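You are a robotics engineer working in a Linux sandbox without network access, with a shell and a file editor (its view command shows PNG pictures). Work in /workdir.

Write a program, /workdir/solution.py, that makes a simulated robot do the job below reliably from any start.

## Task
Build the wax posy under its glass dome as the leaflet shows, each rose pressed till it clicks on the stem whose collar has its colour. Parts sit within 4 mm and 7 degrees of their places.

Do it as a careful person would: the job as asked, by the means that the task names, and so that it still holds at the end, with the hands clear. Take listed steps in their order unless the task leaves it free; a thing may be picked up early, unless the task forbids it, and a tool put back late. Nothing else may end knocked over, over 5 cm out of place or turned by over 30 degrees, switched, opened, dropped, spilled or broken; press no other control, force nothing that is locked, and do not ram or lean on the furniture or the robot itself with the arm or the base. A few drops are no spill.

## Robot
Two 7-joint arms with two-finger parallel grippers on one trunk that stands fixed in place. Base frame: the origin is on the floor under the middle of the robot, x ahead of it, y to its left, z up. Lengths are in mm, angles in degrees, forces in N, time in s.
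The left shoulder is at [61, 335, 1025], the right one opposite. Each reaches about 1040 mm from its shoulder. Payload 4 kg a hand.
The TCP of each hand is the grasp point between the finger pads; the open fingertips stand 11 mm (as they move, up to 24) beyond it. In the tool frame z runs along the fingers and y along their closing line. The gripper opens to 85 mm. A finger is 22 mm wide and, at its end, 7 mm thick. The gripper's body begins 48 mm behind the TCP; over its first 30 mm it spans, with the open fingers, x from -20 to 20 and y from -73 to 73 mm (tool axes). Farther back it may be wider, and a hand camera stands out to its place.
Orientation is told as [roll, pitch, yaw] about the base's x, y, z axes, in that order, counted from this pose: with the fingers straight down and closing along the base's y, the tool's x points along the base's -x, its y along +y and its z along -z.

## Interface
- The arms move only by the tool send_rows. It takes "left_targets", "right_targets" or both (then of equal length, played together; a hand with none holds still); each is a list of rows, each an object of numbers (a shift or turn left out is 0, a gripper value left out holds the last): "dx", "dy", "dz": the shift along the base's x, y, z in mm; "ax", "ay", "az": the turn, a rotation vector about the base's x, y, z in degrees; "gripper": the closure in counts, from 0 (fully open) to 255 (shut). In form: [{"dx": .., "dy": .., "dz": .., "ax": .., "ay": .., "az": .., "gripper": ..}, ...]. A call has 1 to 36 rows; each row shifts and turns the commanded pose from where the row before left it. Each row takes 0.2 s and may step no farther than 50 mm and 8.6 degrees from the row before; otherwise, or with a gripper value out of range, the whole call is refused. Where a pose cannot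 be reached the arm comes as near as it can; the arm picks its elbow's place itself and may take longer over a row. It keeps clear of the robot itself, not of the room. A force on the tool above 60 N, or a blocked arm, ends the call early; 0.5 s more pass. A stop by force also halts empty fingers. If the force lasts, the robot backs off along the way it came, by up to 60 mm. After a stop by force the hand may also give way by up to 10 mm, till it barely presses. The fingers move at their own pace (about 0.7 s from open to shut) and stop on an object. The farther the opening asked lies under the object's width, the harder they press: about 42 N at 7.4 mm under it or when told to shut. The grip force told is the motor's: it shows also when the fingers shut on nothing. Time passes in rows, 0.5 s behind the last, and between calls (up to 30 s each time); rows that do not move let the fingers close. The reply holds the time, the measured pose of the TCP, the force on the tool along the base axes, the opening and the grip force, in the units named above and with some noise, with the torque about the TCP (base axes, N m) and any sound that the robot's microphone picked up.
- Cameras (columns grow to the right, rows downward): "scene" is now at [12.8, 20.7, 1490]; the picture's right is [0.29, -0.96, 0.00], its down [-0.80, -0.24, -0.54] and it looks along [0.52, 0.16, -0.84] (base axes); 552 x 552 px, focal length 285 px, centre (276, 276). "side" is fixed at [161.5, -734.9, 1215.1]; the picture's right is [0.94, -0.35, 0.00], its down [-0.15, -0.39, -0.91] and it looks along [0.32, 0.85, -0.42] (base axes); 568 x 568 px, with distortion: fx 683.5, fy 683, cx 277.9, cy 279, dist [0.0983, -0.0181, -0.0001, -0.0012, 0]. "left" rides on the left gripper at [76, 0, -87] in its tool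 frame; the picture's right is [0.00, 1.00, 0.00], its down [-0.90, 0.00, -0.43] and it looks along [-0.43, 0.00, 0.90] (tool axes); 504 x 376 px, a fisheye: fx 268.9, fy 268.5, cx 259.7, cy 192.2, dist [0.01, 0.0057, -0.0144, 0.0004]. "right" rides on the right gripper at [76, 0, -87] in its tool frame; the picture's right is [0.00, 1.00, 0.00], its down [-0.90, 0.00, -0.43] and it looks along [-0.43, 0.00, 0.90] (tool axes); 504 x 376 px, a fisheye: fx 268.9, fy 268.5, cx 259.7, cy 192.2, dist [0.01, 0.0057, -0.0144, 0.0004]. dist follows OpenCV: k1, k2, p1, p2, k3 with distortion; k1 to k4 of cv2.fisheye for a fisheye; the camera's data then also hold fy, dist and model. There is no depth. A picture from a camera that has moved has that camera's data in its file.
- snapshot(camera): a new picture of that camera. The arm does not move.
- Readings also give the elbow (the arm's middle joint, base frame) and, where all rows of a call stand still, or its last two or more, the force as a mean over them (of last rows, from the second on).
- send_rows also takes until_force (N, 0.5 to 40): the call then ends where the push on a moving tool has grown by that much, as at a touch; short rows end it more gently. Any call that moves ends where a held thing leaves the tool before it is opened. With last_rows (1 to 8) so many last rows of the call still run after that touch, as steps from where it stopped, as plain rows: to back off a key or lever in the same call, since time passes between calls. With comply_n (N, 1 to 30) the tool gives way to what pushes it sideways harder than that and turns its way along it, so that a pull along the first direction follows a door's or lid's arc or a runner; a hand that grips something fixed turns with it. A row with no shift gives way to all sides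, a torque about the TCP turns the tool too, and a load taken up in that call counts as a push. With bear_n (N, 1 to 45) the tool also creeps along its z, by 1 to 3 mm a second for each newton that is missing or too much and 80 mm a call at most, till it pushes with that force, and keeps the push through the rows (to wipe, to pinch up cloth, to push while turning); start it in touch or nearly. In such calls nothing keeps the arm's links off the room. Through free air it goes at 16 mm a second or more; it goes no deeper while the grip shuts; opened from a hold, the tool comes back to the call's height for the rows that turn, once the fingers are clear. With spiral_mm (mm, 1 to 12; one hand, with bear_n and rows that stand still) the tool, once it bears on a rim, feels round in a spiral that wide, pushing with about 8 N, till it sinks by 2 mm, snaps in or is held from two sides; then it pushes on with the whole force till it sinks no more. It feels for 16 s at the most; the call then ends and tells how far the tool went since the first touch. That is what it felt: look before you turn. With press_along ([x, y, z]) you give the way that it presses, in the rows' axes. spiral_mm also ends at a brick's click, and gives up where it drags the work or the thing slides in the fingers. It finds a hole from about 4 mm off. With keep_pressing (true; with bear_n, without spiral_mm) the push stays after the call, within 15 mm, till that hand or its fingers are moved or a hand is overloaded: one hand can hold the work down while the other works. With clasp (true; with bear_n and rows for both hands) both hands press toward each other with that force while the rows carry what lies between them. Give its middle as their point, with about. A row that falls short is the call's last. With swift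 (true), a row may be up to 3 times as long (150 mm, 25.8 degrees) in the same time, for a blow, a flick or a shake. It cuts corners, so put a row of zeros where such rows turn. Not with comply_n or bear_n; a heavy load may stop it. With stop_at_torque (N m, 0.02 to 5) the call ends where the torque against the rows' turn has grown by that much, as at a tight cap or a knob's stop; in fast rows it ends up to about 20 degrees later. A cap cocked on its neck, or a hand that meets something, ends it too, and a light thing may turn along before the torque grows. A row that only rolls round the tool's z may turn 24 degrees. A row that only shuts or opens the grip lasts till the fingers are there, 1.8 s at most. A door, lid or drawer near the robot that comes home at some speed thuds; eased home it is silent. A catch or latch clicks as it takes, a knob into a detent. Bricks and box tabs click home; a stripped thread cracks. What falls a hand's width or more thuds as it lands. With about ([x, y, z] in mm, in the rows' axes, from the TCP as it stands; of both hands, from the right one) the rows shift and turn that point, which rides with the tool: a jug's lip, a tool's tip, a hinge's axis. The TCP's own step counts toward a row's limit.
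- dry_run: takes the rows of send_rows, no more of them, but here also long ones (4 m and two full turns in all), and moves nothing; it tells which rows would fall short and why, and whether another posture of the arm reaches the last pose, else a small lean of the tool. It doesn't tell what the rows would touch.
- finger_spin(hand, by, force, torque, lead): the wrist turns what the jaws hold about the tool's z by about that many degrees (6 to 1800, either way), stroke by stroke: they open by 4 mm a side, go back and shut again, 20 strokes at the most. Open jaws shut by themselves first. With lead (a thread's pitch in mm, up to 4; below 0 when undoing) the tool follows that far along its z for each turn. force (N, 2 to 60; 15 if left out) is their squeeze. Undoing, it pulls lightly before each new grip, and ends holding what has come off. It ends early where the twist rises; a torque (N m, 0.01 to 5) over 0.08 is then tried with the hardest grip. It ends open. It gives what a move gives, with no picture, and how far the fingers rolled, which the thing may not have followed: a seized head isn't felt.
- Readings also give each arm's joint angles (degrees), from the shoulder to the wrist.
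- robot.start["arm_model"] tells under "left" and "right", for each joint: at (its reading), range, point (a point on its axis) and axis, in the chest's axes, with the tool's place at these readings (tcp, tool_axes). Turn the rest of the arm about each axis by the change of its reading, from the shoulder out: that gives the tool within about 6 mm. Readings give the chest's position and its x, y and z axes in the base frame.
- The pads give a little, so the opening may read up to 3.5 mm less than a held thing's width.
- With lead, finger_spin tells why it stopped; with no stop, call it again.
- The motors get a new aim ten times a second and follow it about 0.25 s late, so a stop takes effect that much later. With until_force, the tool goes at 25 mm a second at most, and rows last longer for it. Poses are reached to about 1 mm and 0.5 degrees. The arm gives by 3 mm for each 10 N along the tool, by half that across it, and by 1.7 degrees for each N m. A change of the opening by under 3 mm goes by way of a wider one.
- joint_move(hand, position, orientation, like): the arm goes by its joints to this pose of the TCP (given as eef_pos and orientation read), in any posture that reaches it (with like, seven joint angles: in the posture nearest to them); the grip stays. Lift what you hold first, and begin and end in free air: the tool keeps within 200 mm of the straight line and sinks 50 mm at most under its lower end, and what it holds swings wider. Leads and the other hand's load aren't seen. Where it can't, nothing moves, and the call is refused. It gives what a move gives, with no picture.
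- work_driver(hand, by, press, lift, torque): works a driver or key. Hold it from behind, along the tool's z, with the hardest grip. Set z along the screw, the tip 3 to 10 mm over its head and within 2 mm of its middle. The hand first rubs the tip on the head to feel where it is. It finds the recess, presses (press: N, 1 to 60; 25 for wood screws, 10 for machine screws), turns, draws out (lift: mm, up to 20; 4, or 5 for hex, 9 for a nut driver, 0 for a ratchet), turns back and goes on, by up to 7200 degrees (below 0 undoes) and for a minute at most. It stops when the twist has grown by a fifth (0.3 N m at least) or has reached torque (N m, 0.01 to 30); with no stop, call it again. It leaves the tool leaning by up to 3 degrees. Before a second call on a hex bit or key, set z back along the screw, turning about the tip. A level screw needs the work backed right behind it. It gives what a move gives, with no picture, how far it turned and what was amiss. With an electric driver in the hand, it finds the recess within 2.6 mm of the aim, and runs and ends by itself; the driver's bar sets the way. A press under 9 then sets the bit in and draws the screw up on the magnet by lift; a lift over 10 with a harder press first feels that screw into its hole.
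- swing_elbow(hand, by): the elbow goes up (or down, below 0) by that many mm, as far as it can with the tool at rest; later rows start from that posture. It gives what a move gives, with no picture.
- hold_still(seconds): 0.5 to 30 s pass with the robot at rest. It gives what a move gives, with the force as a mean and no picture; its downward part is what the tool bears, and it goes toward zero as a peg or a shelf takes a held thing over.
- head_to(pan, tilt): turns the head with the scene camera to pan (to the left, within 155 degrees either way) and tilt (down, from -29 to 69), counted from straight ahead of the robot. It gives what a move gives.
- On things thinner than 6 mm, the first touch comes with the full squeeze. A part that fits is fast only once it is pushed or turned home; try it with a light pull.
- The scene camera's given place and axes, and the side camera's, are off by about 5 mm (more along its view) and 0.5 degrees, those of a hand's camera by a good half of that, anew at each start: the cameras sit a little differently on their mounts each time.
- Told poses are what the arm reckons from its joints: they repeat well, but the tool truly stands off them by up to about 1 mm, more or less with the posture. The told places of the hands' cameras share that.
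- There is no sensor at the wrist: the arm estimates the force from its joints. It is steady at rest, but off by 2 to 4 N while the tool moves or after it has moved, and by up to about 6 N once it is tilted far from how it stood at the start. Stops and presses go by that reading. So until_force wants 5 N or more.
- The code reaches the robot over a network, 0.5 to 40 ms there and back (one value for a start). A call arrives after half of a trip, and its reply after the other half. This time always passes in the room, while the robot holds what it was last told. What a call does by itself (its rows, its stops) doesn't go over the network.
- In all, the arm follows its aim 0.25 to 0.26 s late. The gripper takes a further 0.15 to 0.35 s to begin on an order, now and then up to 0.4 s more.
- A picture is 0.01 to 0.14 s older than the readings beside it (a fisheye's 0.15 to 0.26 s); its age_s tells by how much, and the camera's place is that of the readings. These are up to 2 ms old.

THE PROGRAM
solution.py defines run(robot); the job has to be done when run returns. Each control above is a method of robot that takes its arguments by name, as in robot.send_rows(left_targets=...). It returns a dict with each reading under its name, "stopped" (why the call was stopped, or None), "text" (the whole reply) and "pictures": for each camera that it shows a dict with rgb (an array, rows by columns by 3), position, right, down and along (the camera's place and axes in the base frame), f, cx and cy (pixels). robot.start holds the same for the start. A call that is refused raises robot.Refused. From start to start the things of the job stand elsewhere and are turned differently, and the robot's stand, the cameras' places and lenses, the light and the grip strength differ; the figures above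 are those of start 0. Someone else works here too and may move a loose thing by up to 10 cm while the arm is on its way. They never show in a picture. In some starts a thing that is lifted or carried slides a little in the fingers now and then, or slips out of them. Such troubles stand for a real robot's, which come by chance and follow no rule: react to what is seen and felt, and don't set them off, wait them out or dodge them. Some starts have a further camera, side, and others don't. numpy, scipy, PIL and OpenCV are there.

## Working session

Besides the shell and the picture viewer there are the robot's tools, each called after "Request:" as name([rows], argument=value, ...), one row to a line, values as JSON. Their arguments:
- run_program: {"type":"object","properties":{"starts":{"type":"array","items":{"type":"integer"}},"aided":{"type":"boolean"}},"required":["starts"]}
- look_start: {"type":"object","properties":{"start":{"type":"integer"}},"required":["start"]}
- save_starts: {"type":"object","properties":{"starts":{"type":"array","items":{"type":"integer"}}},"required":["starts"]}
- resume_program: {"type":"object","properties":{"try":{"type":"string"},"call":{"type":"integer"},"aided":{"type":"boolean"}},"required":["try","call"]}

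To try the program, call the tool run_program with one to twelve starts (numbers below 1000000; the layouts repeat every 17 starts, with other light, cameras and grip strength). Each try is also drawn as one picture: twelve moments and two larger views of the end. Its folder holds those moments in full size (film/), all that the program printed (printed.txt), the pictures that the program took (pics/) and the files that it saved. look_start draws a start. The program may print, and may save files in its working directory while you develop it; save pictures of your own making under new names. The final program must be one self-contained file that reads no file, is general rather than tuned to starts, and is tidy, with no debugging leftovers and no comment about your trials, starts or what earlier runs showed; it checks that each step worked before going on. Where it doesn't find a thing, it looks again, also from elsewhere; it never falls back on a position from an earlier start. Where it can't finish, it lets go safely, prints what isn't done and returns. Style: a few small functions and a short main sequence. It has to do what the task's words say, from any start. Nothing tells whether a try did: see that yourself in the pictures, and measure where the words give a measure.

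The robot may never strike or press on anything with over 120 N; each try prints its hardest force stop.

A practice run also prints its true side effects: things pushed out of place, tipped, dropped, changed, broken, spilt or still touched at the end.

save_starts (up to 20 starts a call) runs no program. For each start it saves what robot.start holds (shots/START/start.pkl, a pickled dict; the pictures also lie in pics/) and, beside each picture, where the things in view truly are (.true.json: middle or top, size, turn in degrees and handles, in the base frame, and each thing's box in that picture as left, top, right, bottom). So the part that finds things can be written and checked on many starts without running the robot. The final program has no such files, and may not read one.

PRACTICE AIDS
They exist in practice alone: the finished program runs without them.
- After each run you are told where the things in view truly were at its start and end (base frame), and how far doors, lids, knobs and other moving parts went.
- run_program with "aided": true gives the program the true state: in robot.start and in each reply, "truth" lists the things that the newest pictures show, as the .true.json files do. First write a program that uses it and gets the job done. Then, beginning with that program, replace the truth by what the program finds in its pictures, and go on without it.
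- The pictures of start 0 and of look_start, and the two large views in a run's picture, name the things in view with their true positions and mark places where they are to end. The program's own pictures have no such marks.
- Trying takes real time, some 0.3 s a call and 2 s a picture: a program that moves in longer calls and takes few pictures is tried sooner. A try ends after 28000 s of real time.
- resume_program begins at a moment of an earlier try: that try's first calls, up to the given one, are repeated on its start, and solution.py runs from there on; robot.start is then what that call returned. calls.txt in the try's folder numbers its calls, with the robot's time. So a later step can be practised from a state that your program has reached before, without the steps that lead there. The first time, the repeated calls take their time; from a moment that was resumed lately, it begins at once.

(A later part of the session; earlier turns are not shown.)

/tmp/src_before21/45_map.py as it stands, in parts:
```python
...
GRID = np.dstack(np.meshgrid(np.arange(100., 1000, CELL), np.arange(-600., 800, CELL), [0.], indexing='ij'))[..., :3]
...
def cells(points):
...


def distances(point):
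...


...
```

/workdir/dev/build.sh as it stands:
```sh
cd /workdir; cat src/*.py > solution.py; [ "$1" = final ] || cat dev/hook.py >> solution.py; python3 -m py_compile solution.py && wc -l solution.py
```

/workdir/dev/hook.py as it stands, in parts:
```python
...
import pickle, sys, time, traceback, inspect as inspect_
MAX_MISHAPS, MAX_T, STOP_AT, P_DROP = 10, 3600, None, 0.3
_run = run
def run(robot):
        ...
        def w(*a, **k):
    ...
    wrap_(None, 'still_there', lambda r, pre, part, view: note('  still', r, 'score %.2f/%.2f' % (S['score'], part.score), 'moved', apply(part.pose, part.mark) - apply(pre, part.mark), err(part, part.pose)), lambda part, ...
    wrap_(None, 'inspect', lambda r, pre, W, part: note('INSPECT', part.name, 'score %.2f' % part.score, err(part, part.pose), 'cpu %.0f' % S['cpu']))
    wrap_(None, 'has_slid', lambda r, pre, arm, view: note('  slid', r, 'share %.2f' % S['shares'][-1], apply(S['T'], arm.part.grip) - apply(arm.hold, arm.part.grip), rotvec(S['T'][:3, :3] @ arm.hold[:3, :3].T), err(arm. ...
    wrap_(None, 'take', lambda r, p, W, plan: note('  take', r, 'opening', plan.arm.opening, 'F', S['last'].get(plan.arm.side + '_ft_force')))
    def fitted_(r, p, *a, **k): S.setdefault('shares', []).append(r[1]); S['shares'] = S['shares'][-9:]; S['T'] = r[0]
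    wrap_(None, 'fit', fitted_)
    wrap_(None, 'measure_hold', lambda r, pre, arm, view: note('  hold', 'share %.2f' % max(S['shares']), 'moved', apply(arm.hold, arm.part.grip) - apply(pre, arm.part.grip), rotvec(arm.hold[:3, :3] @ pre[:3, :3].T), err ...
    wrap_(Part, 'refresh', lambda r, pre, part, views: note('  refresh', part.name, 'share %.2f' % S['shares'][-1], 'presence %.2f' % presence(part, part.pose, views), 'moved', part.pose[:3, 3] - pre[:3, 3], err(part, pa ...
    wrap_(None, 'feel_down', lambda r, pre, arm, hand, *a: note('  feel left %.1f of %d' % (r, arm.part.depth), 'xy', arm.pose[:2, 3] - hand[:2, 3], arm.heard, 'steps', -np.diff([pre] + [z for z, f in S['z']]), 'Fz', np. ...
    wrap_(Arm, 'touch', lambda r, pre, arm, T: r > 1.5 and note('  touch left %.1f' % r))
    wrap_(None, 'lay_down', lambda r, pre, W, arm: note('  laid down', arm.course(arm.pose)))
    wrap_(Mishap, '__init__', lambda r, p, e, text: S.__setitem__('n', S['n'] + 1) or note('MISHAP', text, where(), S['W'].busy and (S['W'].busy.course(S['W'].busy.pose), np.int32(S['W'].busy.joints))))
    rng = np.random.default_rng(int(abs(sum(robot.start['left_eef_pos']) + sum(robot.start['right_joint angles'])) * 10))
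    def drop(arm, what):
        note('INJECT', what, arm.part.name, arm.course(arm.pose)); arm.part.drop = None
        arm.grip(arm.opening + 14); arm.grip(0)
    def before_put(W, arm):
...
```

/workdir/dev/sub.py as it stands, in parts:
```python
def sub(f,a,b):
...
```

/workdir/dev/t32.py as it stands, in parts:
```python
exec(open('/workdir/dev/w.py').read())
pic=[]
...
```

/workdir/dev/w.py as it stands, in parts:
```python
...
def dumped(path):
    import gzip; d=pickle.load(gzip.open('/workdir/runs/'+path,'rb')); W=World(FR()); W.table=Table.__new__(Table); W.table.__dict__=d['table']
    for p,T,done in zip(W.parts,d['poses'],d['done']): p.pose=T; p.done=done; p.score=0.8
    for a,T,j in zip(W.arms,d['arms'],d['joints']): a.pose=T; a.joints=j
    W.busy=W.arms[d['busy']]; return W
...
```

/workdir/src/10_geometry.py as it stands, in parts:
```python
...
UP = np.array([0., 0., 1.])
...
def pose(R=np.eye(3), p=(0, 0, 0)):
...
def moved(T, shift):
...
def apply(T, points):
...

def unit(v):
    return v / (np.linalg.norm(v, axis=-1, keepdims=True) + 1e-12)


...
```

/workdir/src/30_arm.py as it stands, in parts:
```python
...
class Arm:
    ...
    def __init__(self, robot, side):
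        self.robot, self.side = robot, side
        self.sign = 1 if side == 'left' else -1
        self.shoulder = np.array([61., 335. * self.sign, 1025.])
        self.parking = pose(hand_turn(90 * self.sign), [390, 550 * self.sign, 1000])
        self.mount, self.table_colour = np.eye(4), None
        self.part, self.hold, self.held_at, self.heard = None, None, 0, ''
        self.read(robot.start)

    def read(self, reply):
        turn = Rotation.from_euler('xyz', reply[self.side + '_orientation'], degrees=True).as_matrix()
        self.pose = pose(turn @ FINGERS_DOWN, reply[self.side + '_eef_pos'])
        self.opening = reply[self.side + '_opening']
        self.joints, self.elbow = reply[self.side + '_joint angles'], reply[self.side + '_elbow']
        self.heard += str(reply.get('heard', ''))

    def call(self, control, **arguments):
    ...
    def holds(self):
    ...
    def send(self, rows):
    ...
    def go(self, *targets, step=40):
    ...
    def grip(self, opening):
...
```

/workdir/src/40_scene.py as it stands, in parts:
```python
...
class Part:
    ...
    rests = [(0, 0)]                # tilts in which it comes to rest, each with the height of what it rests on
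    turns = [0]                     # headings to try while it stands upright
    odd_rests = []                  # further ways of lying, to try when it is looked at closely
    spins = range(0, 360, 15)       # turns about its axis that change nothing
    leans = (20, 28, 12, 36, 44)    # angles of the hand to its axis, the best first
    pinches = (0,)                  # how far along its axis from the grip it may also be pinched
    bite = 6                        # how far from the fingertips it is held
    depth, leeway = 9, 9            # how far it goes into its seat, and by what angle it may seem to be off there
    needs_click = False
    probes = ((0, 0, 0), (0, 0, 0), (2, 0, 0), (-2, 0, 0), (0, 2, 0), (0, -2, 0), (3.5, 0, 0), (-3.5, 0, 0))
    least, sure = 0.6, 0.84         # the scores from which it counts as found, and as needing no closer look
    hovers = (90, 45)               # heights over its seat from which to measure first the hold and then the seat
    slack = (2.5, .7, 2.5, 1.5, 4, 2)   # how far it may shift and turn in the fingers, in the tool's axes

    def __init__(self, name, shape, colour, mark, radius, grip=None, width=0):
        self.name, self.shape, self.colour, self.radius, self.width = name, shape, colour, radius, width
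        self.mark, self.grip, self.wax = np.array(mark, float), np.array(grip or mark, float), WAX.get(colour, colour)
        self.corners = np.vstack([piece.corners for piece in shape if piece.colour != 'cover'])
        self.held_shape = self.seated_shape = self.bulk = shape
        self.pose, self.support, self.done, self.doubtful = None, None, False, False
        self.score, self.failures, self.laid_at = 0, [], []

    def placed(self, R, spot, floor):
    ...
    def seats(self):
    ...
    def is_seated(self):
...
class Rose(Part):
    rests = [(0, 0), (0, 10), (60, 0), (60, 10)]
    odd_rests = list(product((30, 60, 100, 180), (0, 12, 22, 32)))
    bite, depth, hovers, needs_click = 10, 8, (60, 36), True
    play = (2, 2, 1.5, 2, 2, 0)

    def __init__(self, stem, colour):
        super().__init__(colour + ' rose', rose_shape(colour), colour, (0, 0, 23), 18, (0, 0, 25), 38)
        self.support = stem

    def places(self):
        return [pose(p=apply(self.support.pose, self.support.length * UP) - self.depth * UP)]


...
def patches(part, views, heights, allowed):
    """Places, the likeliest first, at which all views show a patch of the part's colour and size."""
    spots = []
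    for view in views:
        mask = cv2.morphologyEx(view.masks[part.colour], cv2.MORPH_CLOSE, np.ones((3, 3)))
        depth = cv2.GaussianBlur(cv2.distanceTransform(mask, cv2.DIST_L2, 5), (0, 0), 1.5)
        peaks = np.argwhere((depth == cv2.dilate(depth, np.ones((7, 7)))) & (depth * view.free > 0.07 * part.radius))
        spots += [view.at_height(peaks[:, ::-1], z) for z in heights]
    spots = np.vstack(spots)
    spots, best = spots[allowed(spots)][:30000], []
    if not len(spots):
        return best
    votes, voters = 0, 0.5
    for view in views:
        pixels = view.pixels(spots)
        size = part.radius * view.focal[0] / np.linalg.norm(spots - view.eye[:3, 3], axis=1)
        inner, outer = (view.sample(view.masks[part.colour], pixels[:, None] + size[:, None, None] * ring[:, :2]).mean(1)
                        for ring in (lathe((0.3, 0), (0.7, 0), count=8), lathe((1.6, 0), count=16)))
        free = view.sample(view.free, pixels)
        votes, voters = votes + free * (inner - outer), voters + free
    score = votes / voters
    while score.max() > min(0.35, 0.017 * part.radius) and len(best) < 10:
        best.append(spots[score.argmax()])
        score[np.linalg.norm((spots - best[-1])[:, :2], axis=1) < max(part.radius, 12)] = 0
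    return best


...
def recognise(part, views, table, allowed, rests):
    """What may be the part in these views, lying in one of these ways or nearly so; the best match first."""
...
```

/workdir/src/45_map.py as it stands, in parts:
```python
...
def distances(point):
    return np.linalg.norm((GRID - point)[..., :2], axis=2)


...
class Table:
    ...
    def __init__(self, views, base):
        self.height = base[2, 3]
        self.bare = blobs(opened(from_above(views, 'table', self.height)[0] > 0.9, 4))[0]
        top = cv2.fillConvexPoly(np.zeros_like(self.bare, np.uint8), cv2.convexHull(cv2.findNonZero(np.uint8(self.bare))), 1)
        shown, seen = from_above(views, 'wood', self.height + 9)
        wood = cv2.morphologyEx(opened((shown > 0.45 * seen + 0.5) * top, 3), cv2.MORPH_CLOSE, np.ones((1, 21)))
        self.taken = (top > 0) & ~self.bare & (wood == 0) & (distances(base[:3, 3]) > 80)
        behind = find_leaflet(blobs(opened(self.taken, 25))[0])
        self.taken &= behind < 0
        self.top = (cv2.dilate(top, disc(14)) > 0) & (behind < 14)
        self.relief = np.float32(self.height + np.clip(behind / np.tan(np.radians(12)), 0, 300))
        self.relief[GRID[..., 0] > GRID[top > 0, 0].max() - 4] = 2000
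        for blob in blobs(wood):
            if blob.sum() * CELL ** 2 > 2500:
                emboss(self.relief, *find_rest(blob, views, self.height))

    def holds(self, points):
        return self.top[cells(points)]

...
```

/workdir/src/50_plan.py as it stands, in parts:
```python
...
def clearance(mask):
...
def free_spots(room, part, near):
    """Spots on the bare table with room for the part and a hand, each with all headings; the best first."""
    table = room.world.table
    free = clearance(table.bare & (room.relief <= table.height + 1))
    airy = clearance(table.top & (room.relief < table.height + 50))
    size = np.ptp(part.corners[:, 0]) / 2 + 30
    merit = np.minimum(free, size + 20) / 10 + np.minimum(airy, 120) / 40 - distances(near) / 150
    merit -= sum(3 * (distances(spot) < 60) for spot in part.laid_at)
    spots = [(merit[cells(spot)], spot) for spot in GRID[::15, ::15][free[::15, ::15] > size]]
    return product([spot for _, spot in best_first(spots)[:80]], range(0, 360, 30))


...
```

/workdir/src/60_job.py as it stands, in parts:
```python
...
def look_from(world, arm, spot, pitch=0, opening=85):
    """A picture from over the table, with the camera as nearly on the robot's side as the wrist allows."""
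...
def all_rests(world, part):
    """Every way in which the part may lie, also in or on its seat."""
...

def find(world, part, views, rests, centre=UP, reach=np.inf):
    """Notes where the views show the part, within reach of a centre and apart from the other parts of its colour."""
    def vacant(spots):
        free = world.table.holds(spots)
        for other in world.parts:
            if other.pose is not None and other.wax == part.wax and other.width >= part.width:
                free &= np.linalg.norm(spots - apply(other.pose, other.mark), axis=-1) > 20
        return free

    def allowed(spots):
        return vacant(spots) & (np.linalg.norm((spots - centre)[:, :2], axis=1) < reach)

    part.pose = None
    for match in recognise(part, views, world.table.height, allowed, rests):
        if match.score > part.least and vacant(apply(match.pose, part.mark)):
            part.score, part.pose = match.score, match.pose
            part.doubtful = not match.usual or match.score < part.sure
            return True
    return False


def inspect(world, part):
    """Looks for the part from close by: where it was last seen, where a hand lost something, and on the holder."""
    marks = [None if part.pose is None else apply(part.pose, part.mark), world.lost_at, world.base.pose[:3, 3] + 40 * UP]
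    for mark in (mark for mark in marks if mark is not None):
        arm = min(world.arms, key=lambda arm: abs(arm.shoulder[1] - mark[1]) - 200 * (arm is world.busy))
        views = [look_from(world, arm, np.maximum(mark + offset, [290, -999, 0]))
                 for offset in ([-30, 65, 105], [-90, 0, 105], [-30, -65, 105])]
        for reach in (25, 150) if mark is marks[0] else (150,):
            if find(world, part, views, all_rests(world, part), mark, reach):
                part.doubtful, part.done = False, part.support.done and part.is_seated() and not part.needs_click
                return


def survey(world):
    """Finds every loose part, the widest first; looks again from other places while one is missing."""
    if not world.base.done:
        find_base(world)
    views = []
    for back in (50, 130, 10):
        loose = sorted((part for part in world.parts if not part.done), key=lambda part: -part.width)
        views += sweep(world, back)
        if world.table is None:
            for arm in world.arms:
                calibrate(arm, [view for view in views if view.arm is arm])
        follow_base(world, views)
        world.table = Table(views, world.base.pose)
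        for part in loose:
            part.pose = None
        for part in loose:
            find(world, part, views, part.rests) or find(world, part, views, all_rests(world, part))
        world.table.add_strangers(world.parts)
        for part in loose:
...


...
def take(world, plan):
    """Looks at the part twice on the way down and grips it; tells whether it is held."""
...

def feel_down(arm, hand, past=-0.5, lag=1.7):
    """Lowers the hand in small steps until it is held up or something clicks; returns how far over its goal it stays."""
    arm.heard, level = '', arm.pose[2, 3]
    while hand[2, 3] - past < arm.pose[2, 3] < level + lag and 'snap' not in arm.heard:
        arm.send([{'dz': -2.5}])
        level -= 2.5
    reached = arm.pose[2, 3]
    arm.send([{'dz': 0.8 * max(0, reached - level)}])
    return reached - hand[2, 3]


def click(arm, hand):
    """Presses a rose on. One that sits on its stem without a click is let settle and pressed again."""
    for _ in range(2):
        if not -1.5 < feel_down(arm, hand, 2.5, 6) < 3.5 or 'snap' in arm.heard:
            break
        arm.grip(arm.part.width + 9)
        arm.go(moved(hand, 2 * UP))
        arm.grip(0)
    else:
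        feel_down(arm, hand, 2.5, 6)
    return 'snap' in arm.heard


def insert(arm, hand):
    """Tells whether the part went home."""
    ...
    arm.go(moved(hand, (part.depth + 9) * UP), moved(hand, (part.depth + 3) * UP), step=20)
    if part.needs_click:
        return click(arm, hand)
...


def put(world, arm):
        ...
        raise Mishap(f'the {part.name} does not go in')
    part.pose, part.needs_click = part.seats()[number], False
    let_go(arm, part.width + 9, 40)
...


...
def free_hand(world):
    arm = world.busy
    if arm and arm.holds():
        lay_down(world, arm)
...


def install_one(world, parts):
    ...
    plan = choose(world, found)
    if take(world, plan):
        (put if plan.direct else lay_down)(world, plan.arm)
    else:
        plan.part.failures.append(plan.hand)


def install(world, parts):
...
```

```bash
cd /workdir; cat > /tmp/e7.py <<'E'
exec(open('/workdir/dev/sub.py').read())
# the click belongs to the part
sub('src/30_arm.py',"self.part, self.hold, self.held_at, self.heard = None, None, 0, ''","self.part, self.hold, self.held_at = None, None, 0")
sub('src/30_arm.py',"""        self.heard += str(reply.get('heard', ''))
""","""        if self.part and self.part.clicks and 'snap' in str(reply.get('heard')):
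            self.part.clicked = True
""")
sub('src/40_scene.py',"    needs_click = False\n","    clicks = False                  # whether it is pressed on till it clicks\n")
sub('src/40_scene.py','hovers, needs_click =','hovers, clicks =')
sub('src/40_scene.py','''self.pose, self.support, self.done, self.doubtful = None, None, False, False''','''self.pose, self.support, self.done, self.doubtful, self.clicked = None, None, False, False, False''')
sub('src/60_job.py','if part.needs_click:','if part.clicks:')
sub('src/60_job.py','part.pose, part.needs_click = part.seats()[number], False','part.pose = part.seats()[number]')
sub('src/60_job.py','    if arm and arm.holds():','    if arm and arm.holds() and not arm.part.clicked:')
s=open('/workdir/src/60_job.py').read()
a=s.index('def feel_down'); b=s.index('def insert(')
s=s[:a]+'''def feel_down(arm, hand, past=-0.5, lag=1.7):
    """Lowers the hand in small steps until it is held up or the part clicks; returns how far over its goal it stays."""
    level = arm.pose[2, 3]
    while hand[2, 3] - past < arm.pose[2, 3] < level + lag and not arm.part.clicked:
        arm.send([{'dz': -2.5}])
        level -= 2.5
    reached = arm.pose[2, 3]
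    arm.send([{'dz': 0.8 * max(0, reached - level)}])
    return reached - hand[2, 3]


def click(arm, hand):
    """Presses a rose on. One that sits on its stem without a click is let settle and pressed again."""
    for again in (True, True, False):
        if not -1.5 < feel_down(arm, hand, 2.5, 6) < 3.5 or arm.part.clicked or not again:
            return arm.part.clicked
        arm.grip(arm.part.width + 9)
        arm.go(moved(hand, 2 * UP))
        arm.grip(0)


'''+s[b:]
a=s.index('def find(world'); b=s.index('def survey(')
s=s[:a]+'''def find(world, part, views, rests, centre=UP, reach=np.inf):
    """Notes where the views show the part within reach of a centre, if that beats its best match; tells if it's sure."""
    def vacant(spots):
        free = world.table.holds(spots) & (apart(spots, world.base.pose[:3, 3]) < KIT_RADIUS)
        for other in world.parts:
            if other is not part and other.pose is not None and other.wax == part.wax and other.width >= part.width:
                free &= np.linalg.norm(spots - apply(other.pose, other.mark), axis=-1) > 20
        return free

    def allowed(spots):
        return vacant(spots) & (apart(spots, centre) < reach)

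    for match in recognise(part, views, world.table.height, allowed, rests):
        mark = apply(match.pose, part.mark)
        merit = match.score - 0.05 * sum(apart(mark, spot) < 20 for spot in part.missed_at)
        if match.score > part.least and merit > part.merit and vacant(mark):
            part.score, part.merit, part.pose = match.score, merit, match.pose
            part.doubtful = not match.usual or merit < part.sure
    return part.merit >= part.sure


def inspect(world, part):
    """Looks for the part from close by: where it was last seen, where a hand lost something, and on the holder."""
    marks = [] if part.pose is None else [apply(part.pose, part.mark)]
    for mark in (world.lost_at, world.base.pose[:3, 3] + 40 * UP):
        if mark is not None and all(apart(mark, other) > 50 for other in marks):
            marks.append(mark)
    ways, sure = all_rests(world, part), False
    for mark in marks:
        arm = min(world.arms, key=lambda arm: abs(arm.shoulder[1] - mark[1]) - 200 * (arm is world.busy))
        views = [look_from(world, arm, np.maximum(mark + offset, [290, -999, 0]))
                 for offset in ([-30, 65, 105], [-90, 0, 105], [-30, -65, 105])]
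        if mark is marks[0]:
            part.forget()
        if any(find(world, part, views, ways, mark, reach) for reach in (25, 150)):
            break
    part.doubtful = False
    part.done = part.pose is not None and part.support.done and part.is_seated() and part.clicked == part.clicks


'''+s[b:]
open('/workdir/src/60_job.py','w').write(s)
sub('src/60_job.py','    ways, sure = all_rests(world, part), False\n','')
sub('src/60_job.py','views, ways, mark, reach)','views, all_rests(world, part), mark, reach)')
sub('src/60_job.py','''        for part in loose:
            part.pose = None
''','''        for part in loose:
            part.forget()
''')
sub('src/40_scene.py','''        self.score, self.failures, self.laid_at = 0, [], []
''','''        self.score, self.merit, self.failures, self.missed_at, self.laid_at = 0, 0, [], [], []

    def forget(self):
        self.pose, self.merit = None, 0
''')
sub('src/60_job.py','''    if take(world, plan):
        (put if plan.direct else lay_down)(world, plan.arm)
    else:
        plan.part.failures.append(plan.hand)
''','''    if take(world, plan):
        (put if plan.direct else lay_down)(world, plan.arm)
    elif plan.part.doubtful:
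        plan.part.failures.append(plan.hand)
        plan.part.missed_at.append(apply(plan.part.pose, plan.part.mark))
''')
sub('src/10_geometry.py','''def unit(v):''','''def apart(a, b):
    """The distance as seen from above."""
    return np.linalg.norm((a - b)[..., :2], axis=-1)


def unit(v):''')
sub('src/10_geometry.py','''WAX = ''','''KIT_RADIUS = 470    # what lies farther from the base belongs to other work
WAX = ''')
sub('src/45_map.py','''    return np.linalg.norm((GRID - point)[..., :2], axis=2)''','''    return apart(GRID, point)''')
sub('src/40_scene.py','''np.linalg.norm((spots - best[-1])[:, :2], axis=1)''','''apart(spots, best[-1])''')
sub('src/50_plan.py','''    free = clearance(table.bare & (room.relief <= table.height + 1))''','''    free = clearance(table.bare & (room.relief <= table.height + 1) & (distances(table.middle) < KIT_RADIUS - 20))''')
sub('src/45_map.py','''        self.height = base[2, 3]
''','''        self.height, self.middle = base[2, 3], base[:3, 3]
''')
sub('src/45_map.py','(distances(base[:3, 3]) > 80)','(distances(self.middle) > 80)')
sub('src/45_map.py','''        return self.top[cells(points)]''','''        return self.top[cells(points)] & (apart(points, self.middle) < KIT_RADIUS)''')
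sub('src/60_job.py',' & (apart(spots, world.base.pose[:3, 3]) < KIT_RADIUS)','')
sub('dev/hook.py',"arm.heard, 'steps'","'snap' * arm.part.clicked, 'steps'")
sub('dev/w.py',"W.table.__dict__=d['table']","W.table.__dict__=d['table']; W.table.middle=d['poses'][0][:3,3]")
E
python3 /tmp/e7.py; sh dev/build.sh; python3 -c "import solution"; grep -h "INSPECT red stem" runs/022_start29/trace.txt | tr -s ' ' | cut -c1-130 | head -24
```

```text
1604 solution.py
 976.8 INSPECT red stem score 0.40 at [463.8 20.1 785.9] tilt 110 ERR [ 18.8 -19.9 9.9] true tilt 69 yaw 128.0 cpu 5
1211.3 INSPECT red stem score 0.40 at [466.9 21.7 785.7] tilt 111 ERR [ 21.9 -18.3 9.7] true tilt 69 yaw 127.0 cpu 25
1375.5 INSPECT red stem score 0.40 at [347.8 562.8 764.8] tilt 147 ERR [-97.2 522.8 -11.2] true tilt 69 yaw 127.0 cpu 6
1474.0 INSPECT red stem score 0.41 at [347.5 561. 768.1] tilt 149 ERR [-97.5 521. -7.9] true tilt 69 yaw 127.0 cpu 5
1519.3 INSPECT red stem score 0.42 at [348.9 561.8 765.8] tilt 150 ERR [-96.1 521.8 -10.2] true tilt 69 yaw 127.0 cpu 5
1619.1 INSPECT red stem score 0.41 at [467.1 21.7 786.5] tilt 112 ERR [ 22.1 -18.3 10.5] true tilt 69 yaw 127.0 cpu 27
1776.2 INSPECT red stem score 0.39 at [349.5 576.6 759.9] tilt 126 ERR [-95.5 536.6 -16.1] true tilt 69 yaw 127.0 cpu 14
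1916.4 INSPECT red stem score 0.39 at [374.8 432.9 768.8] tilt 137 ERR [-70.2 392.9 -7.2] true tilt 69 yaw 127.0 cpu 13
2033.9 INSPECT red stem score 0.43 at [464.8 20.7 785.9] tilt 109 ERR [ 19.8 -19.3 9.9] true tilt 69 yaw 127.0 cpu 25
2251.7 INSPECT red stem score 0.41 at [454.5 17.1 786.5] tilt 111 ERR [ 9.5 -22.9 10.5] true tilt 69 yaw 127.0 cpu 5
2348.5 INSPECT red stem score 0.39 at [455.9 18.7 785.3] tilt 109 ERR [ 8.9 -22.3 9.3] true tilt 69 yaw 126.0 cpu 6
2414.9 INSPECT red stem score 0.42 at [470.7 28.6 787.7] tilt 116 ERR [ 23.7 -12.4 11.7] true tilt 69 yaw 126.0 cpu 4
2643.8 INSPECT red stem score 0.39 at [467.7 26.2 793.3] tilt 138 ERR [ 20.7 -13.8 17.3] true tilt 69 yaw 122.0 cpu 5
2754.6 INSPECT red stem score 0.40 at [467.7 22.3 783.5] tilt 94 ERR [ 20.7 -17.7 7.5] true tilt 69 yaw 122.0 cpu 18
2939.4 INSPECT red stem score 0.39 at [467.5 24.3 774.6] tilt 55 ERR [ 20.5 -15.7 -1.4] true tilt 69 yaw 122.0 cpu 20
3079.8 INSPECT red stem score 0.40 at [377.9 454.2 764.2] tilt 129 ERR [-69.1 414.2 -11.8] true tilt 69 yaw 122.0 cpu 11
3185.0 INSPECT red stem score 0.42 at [467.4 20.7 785.1] tilt 108 ERR [ 20.4 -19.3 9.1] true tilt 69 yaw 122.0 cpu 21
3236.5 INSPECT red stem score 0.40 at [456.9 20.8 785.3] tilt 118 ERR [ 6.9 -19.2 13.3] true tilt 77 yaw 94.0 cpu 6
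3300.9 INSPECT red stem score 0.40 at [471.4 22. 777.8] tilt 111 ERR [ 21.4 -18. 5.8] true tilt 77 yaw 94.0 cpu 5
3499.6 INSPECT red stem score 0.42 at [469.1 22. 782.2] tilt 110 ERR [ 19.1 -18. 10.2] true tilt 77 yaw 94.0 cpu 21
```

```bash
cd /workdir; sed -i 's/= 10, 3600, None, 0.3/= 8, 2600, None, 0/' dev/hook.py; sh dev/build.sh; grep -n "^MAX_MISHAPS" solution.py
```

```text
1604 solution.py
1504:MAX_MISHAPS, MAX_T, STOP_AT, P_DROP = 8, 2600, None, 0
```

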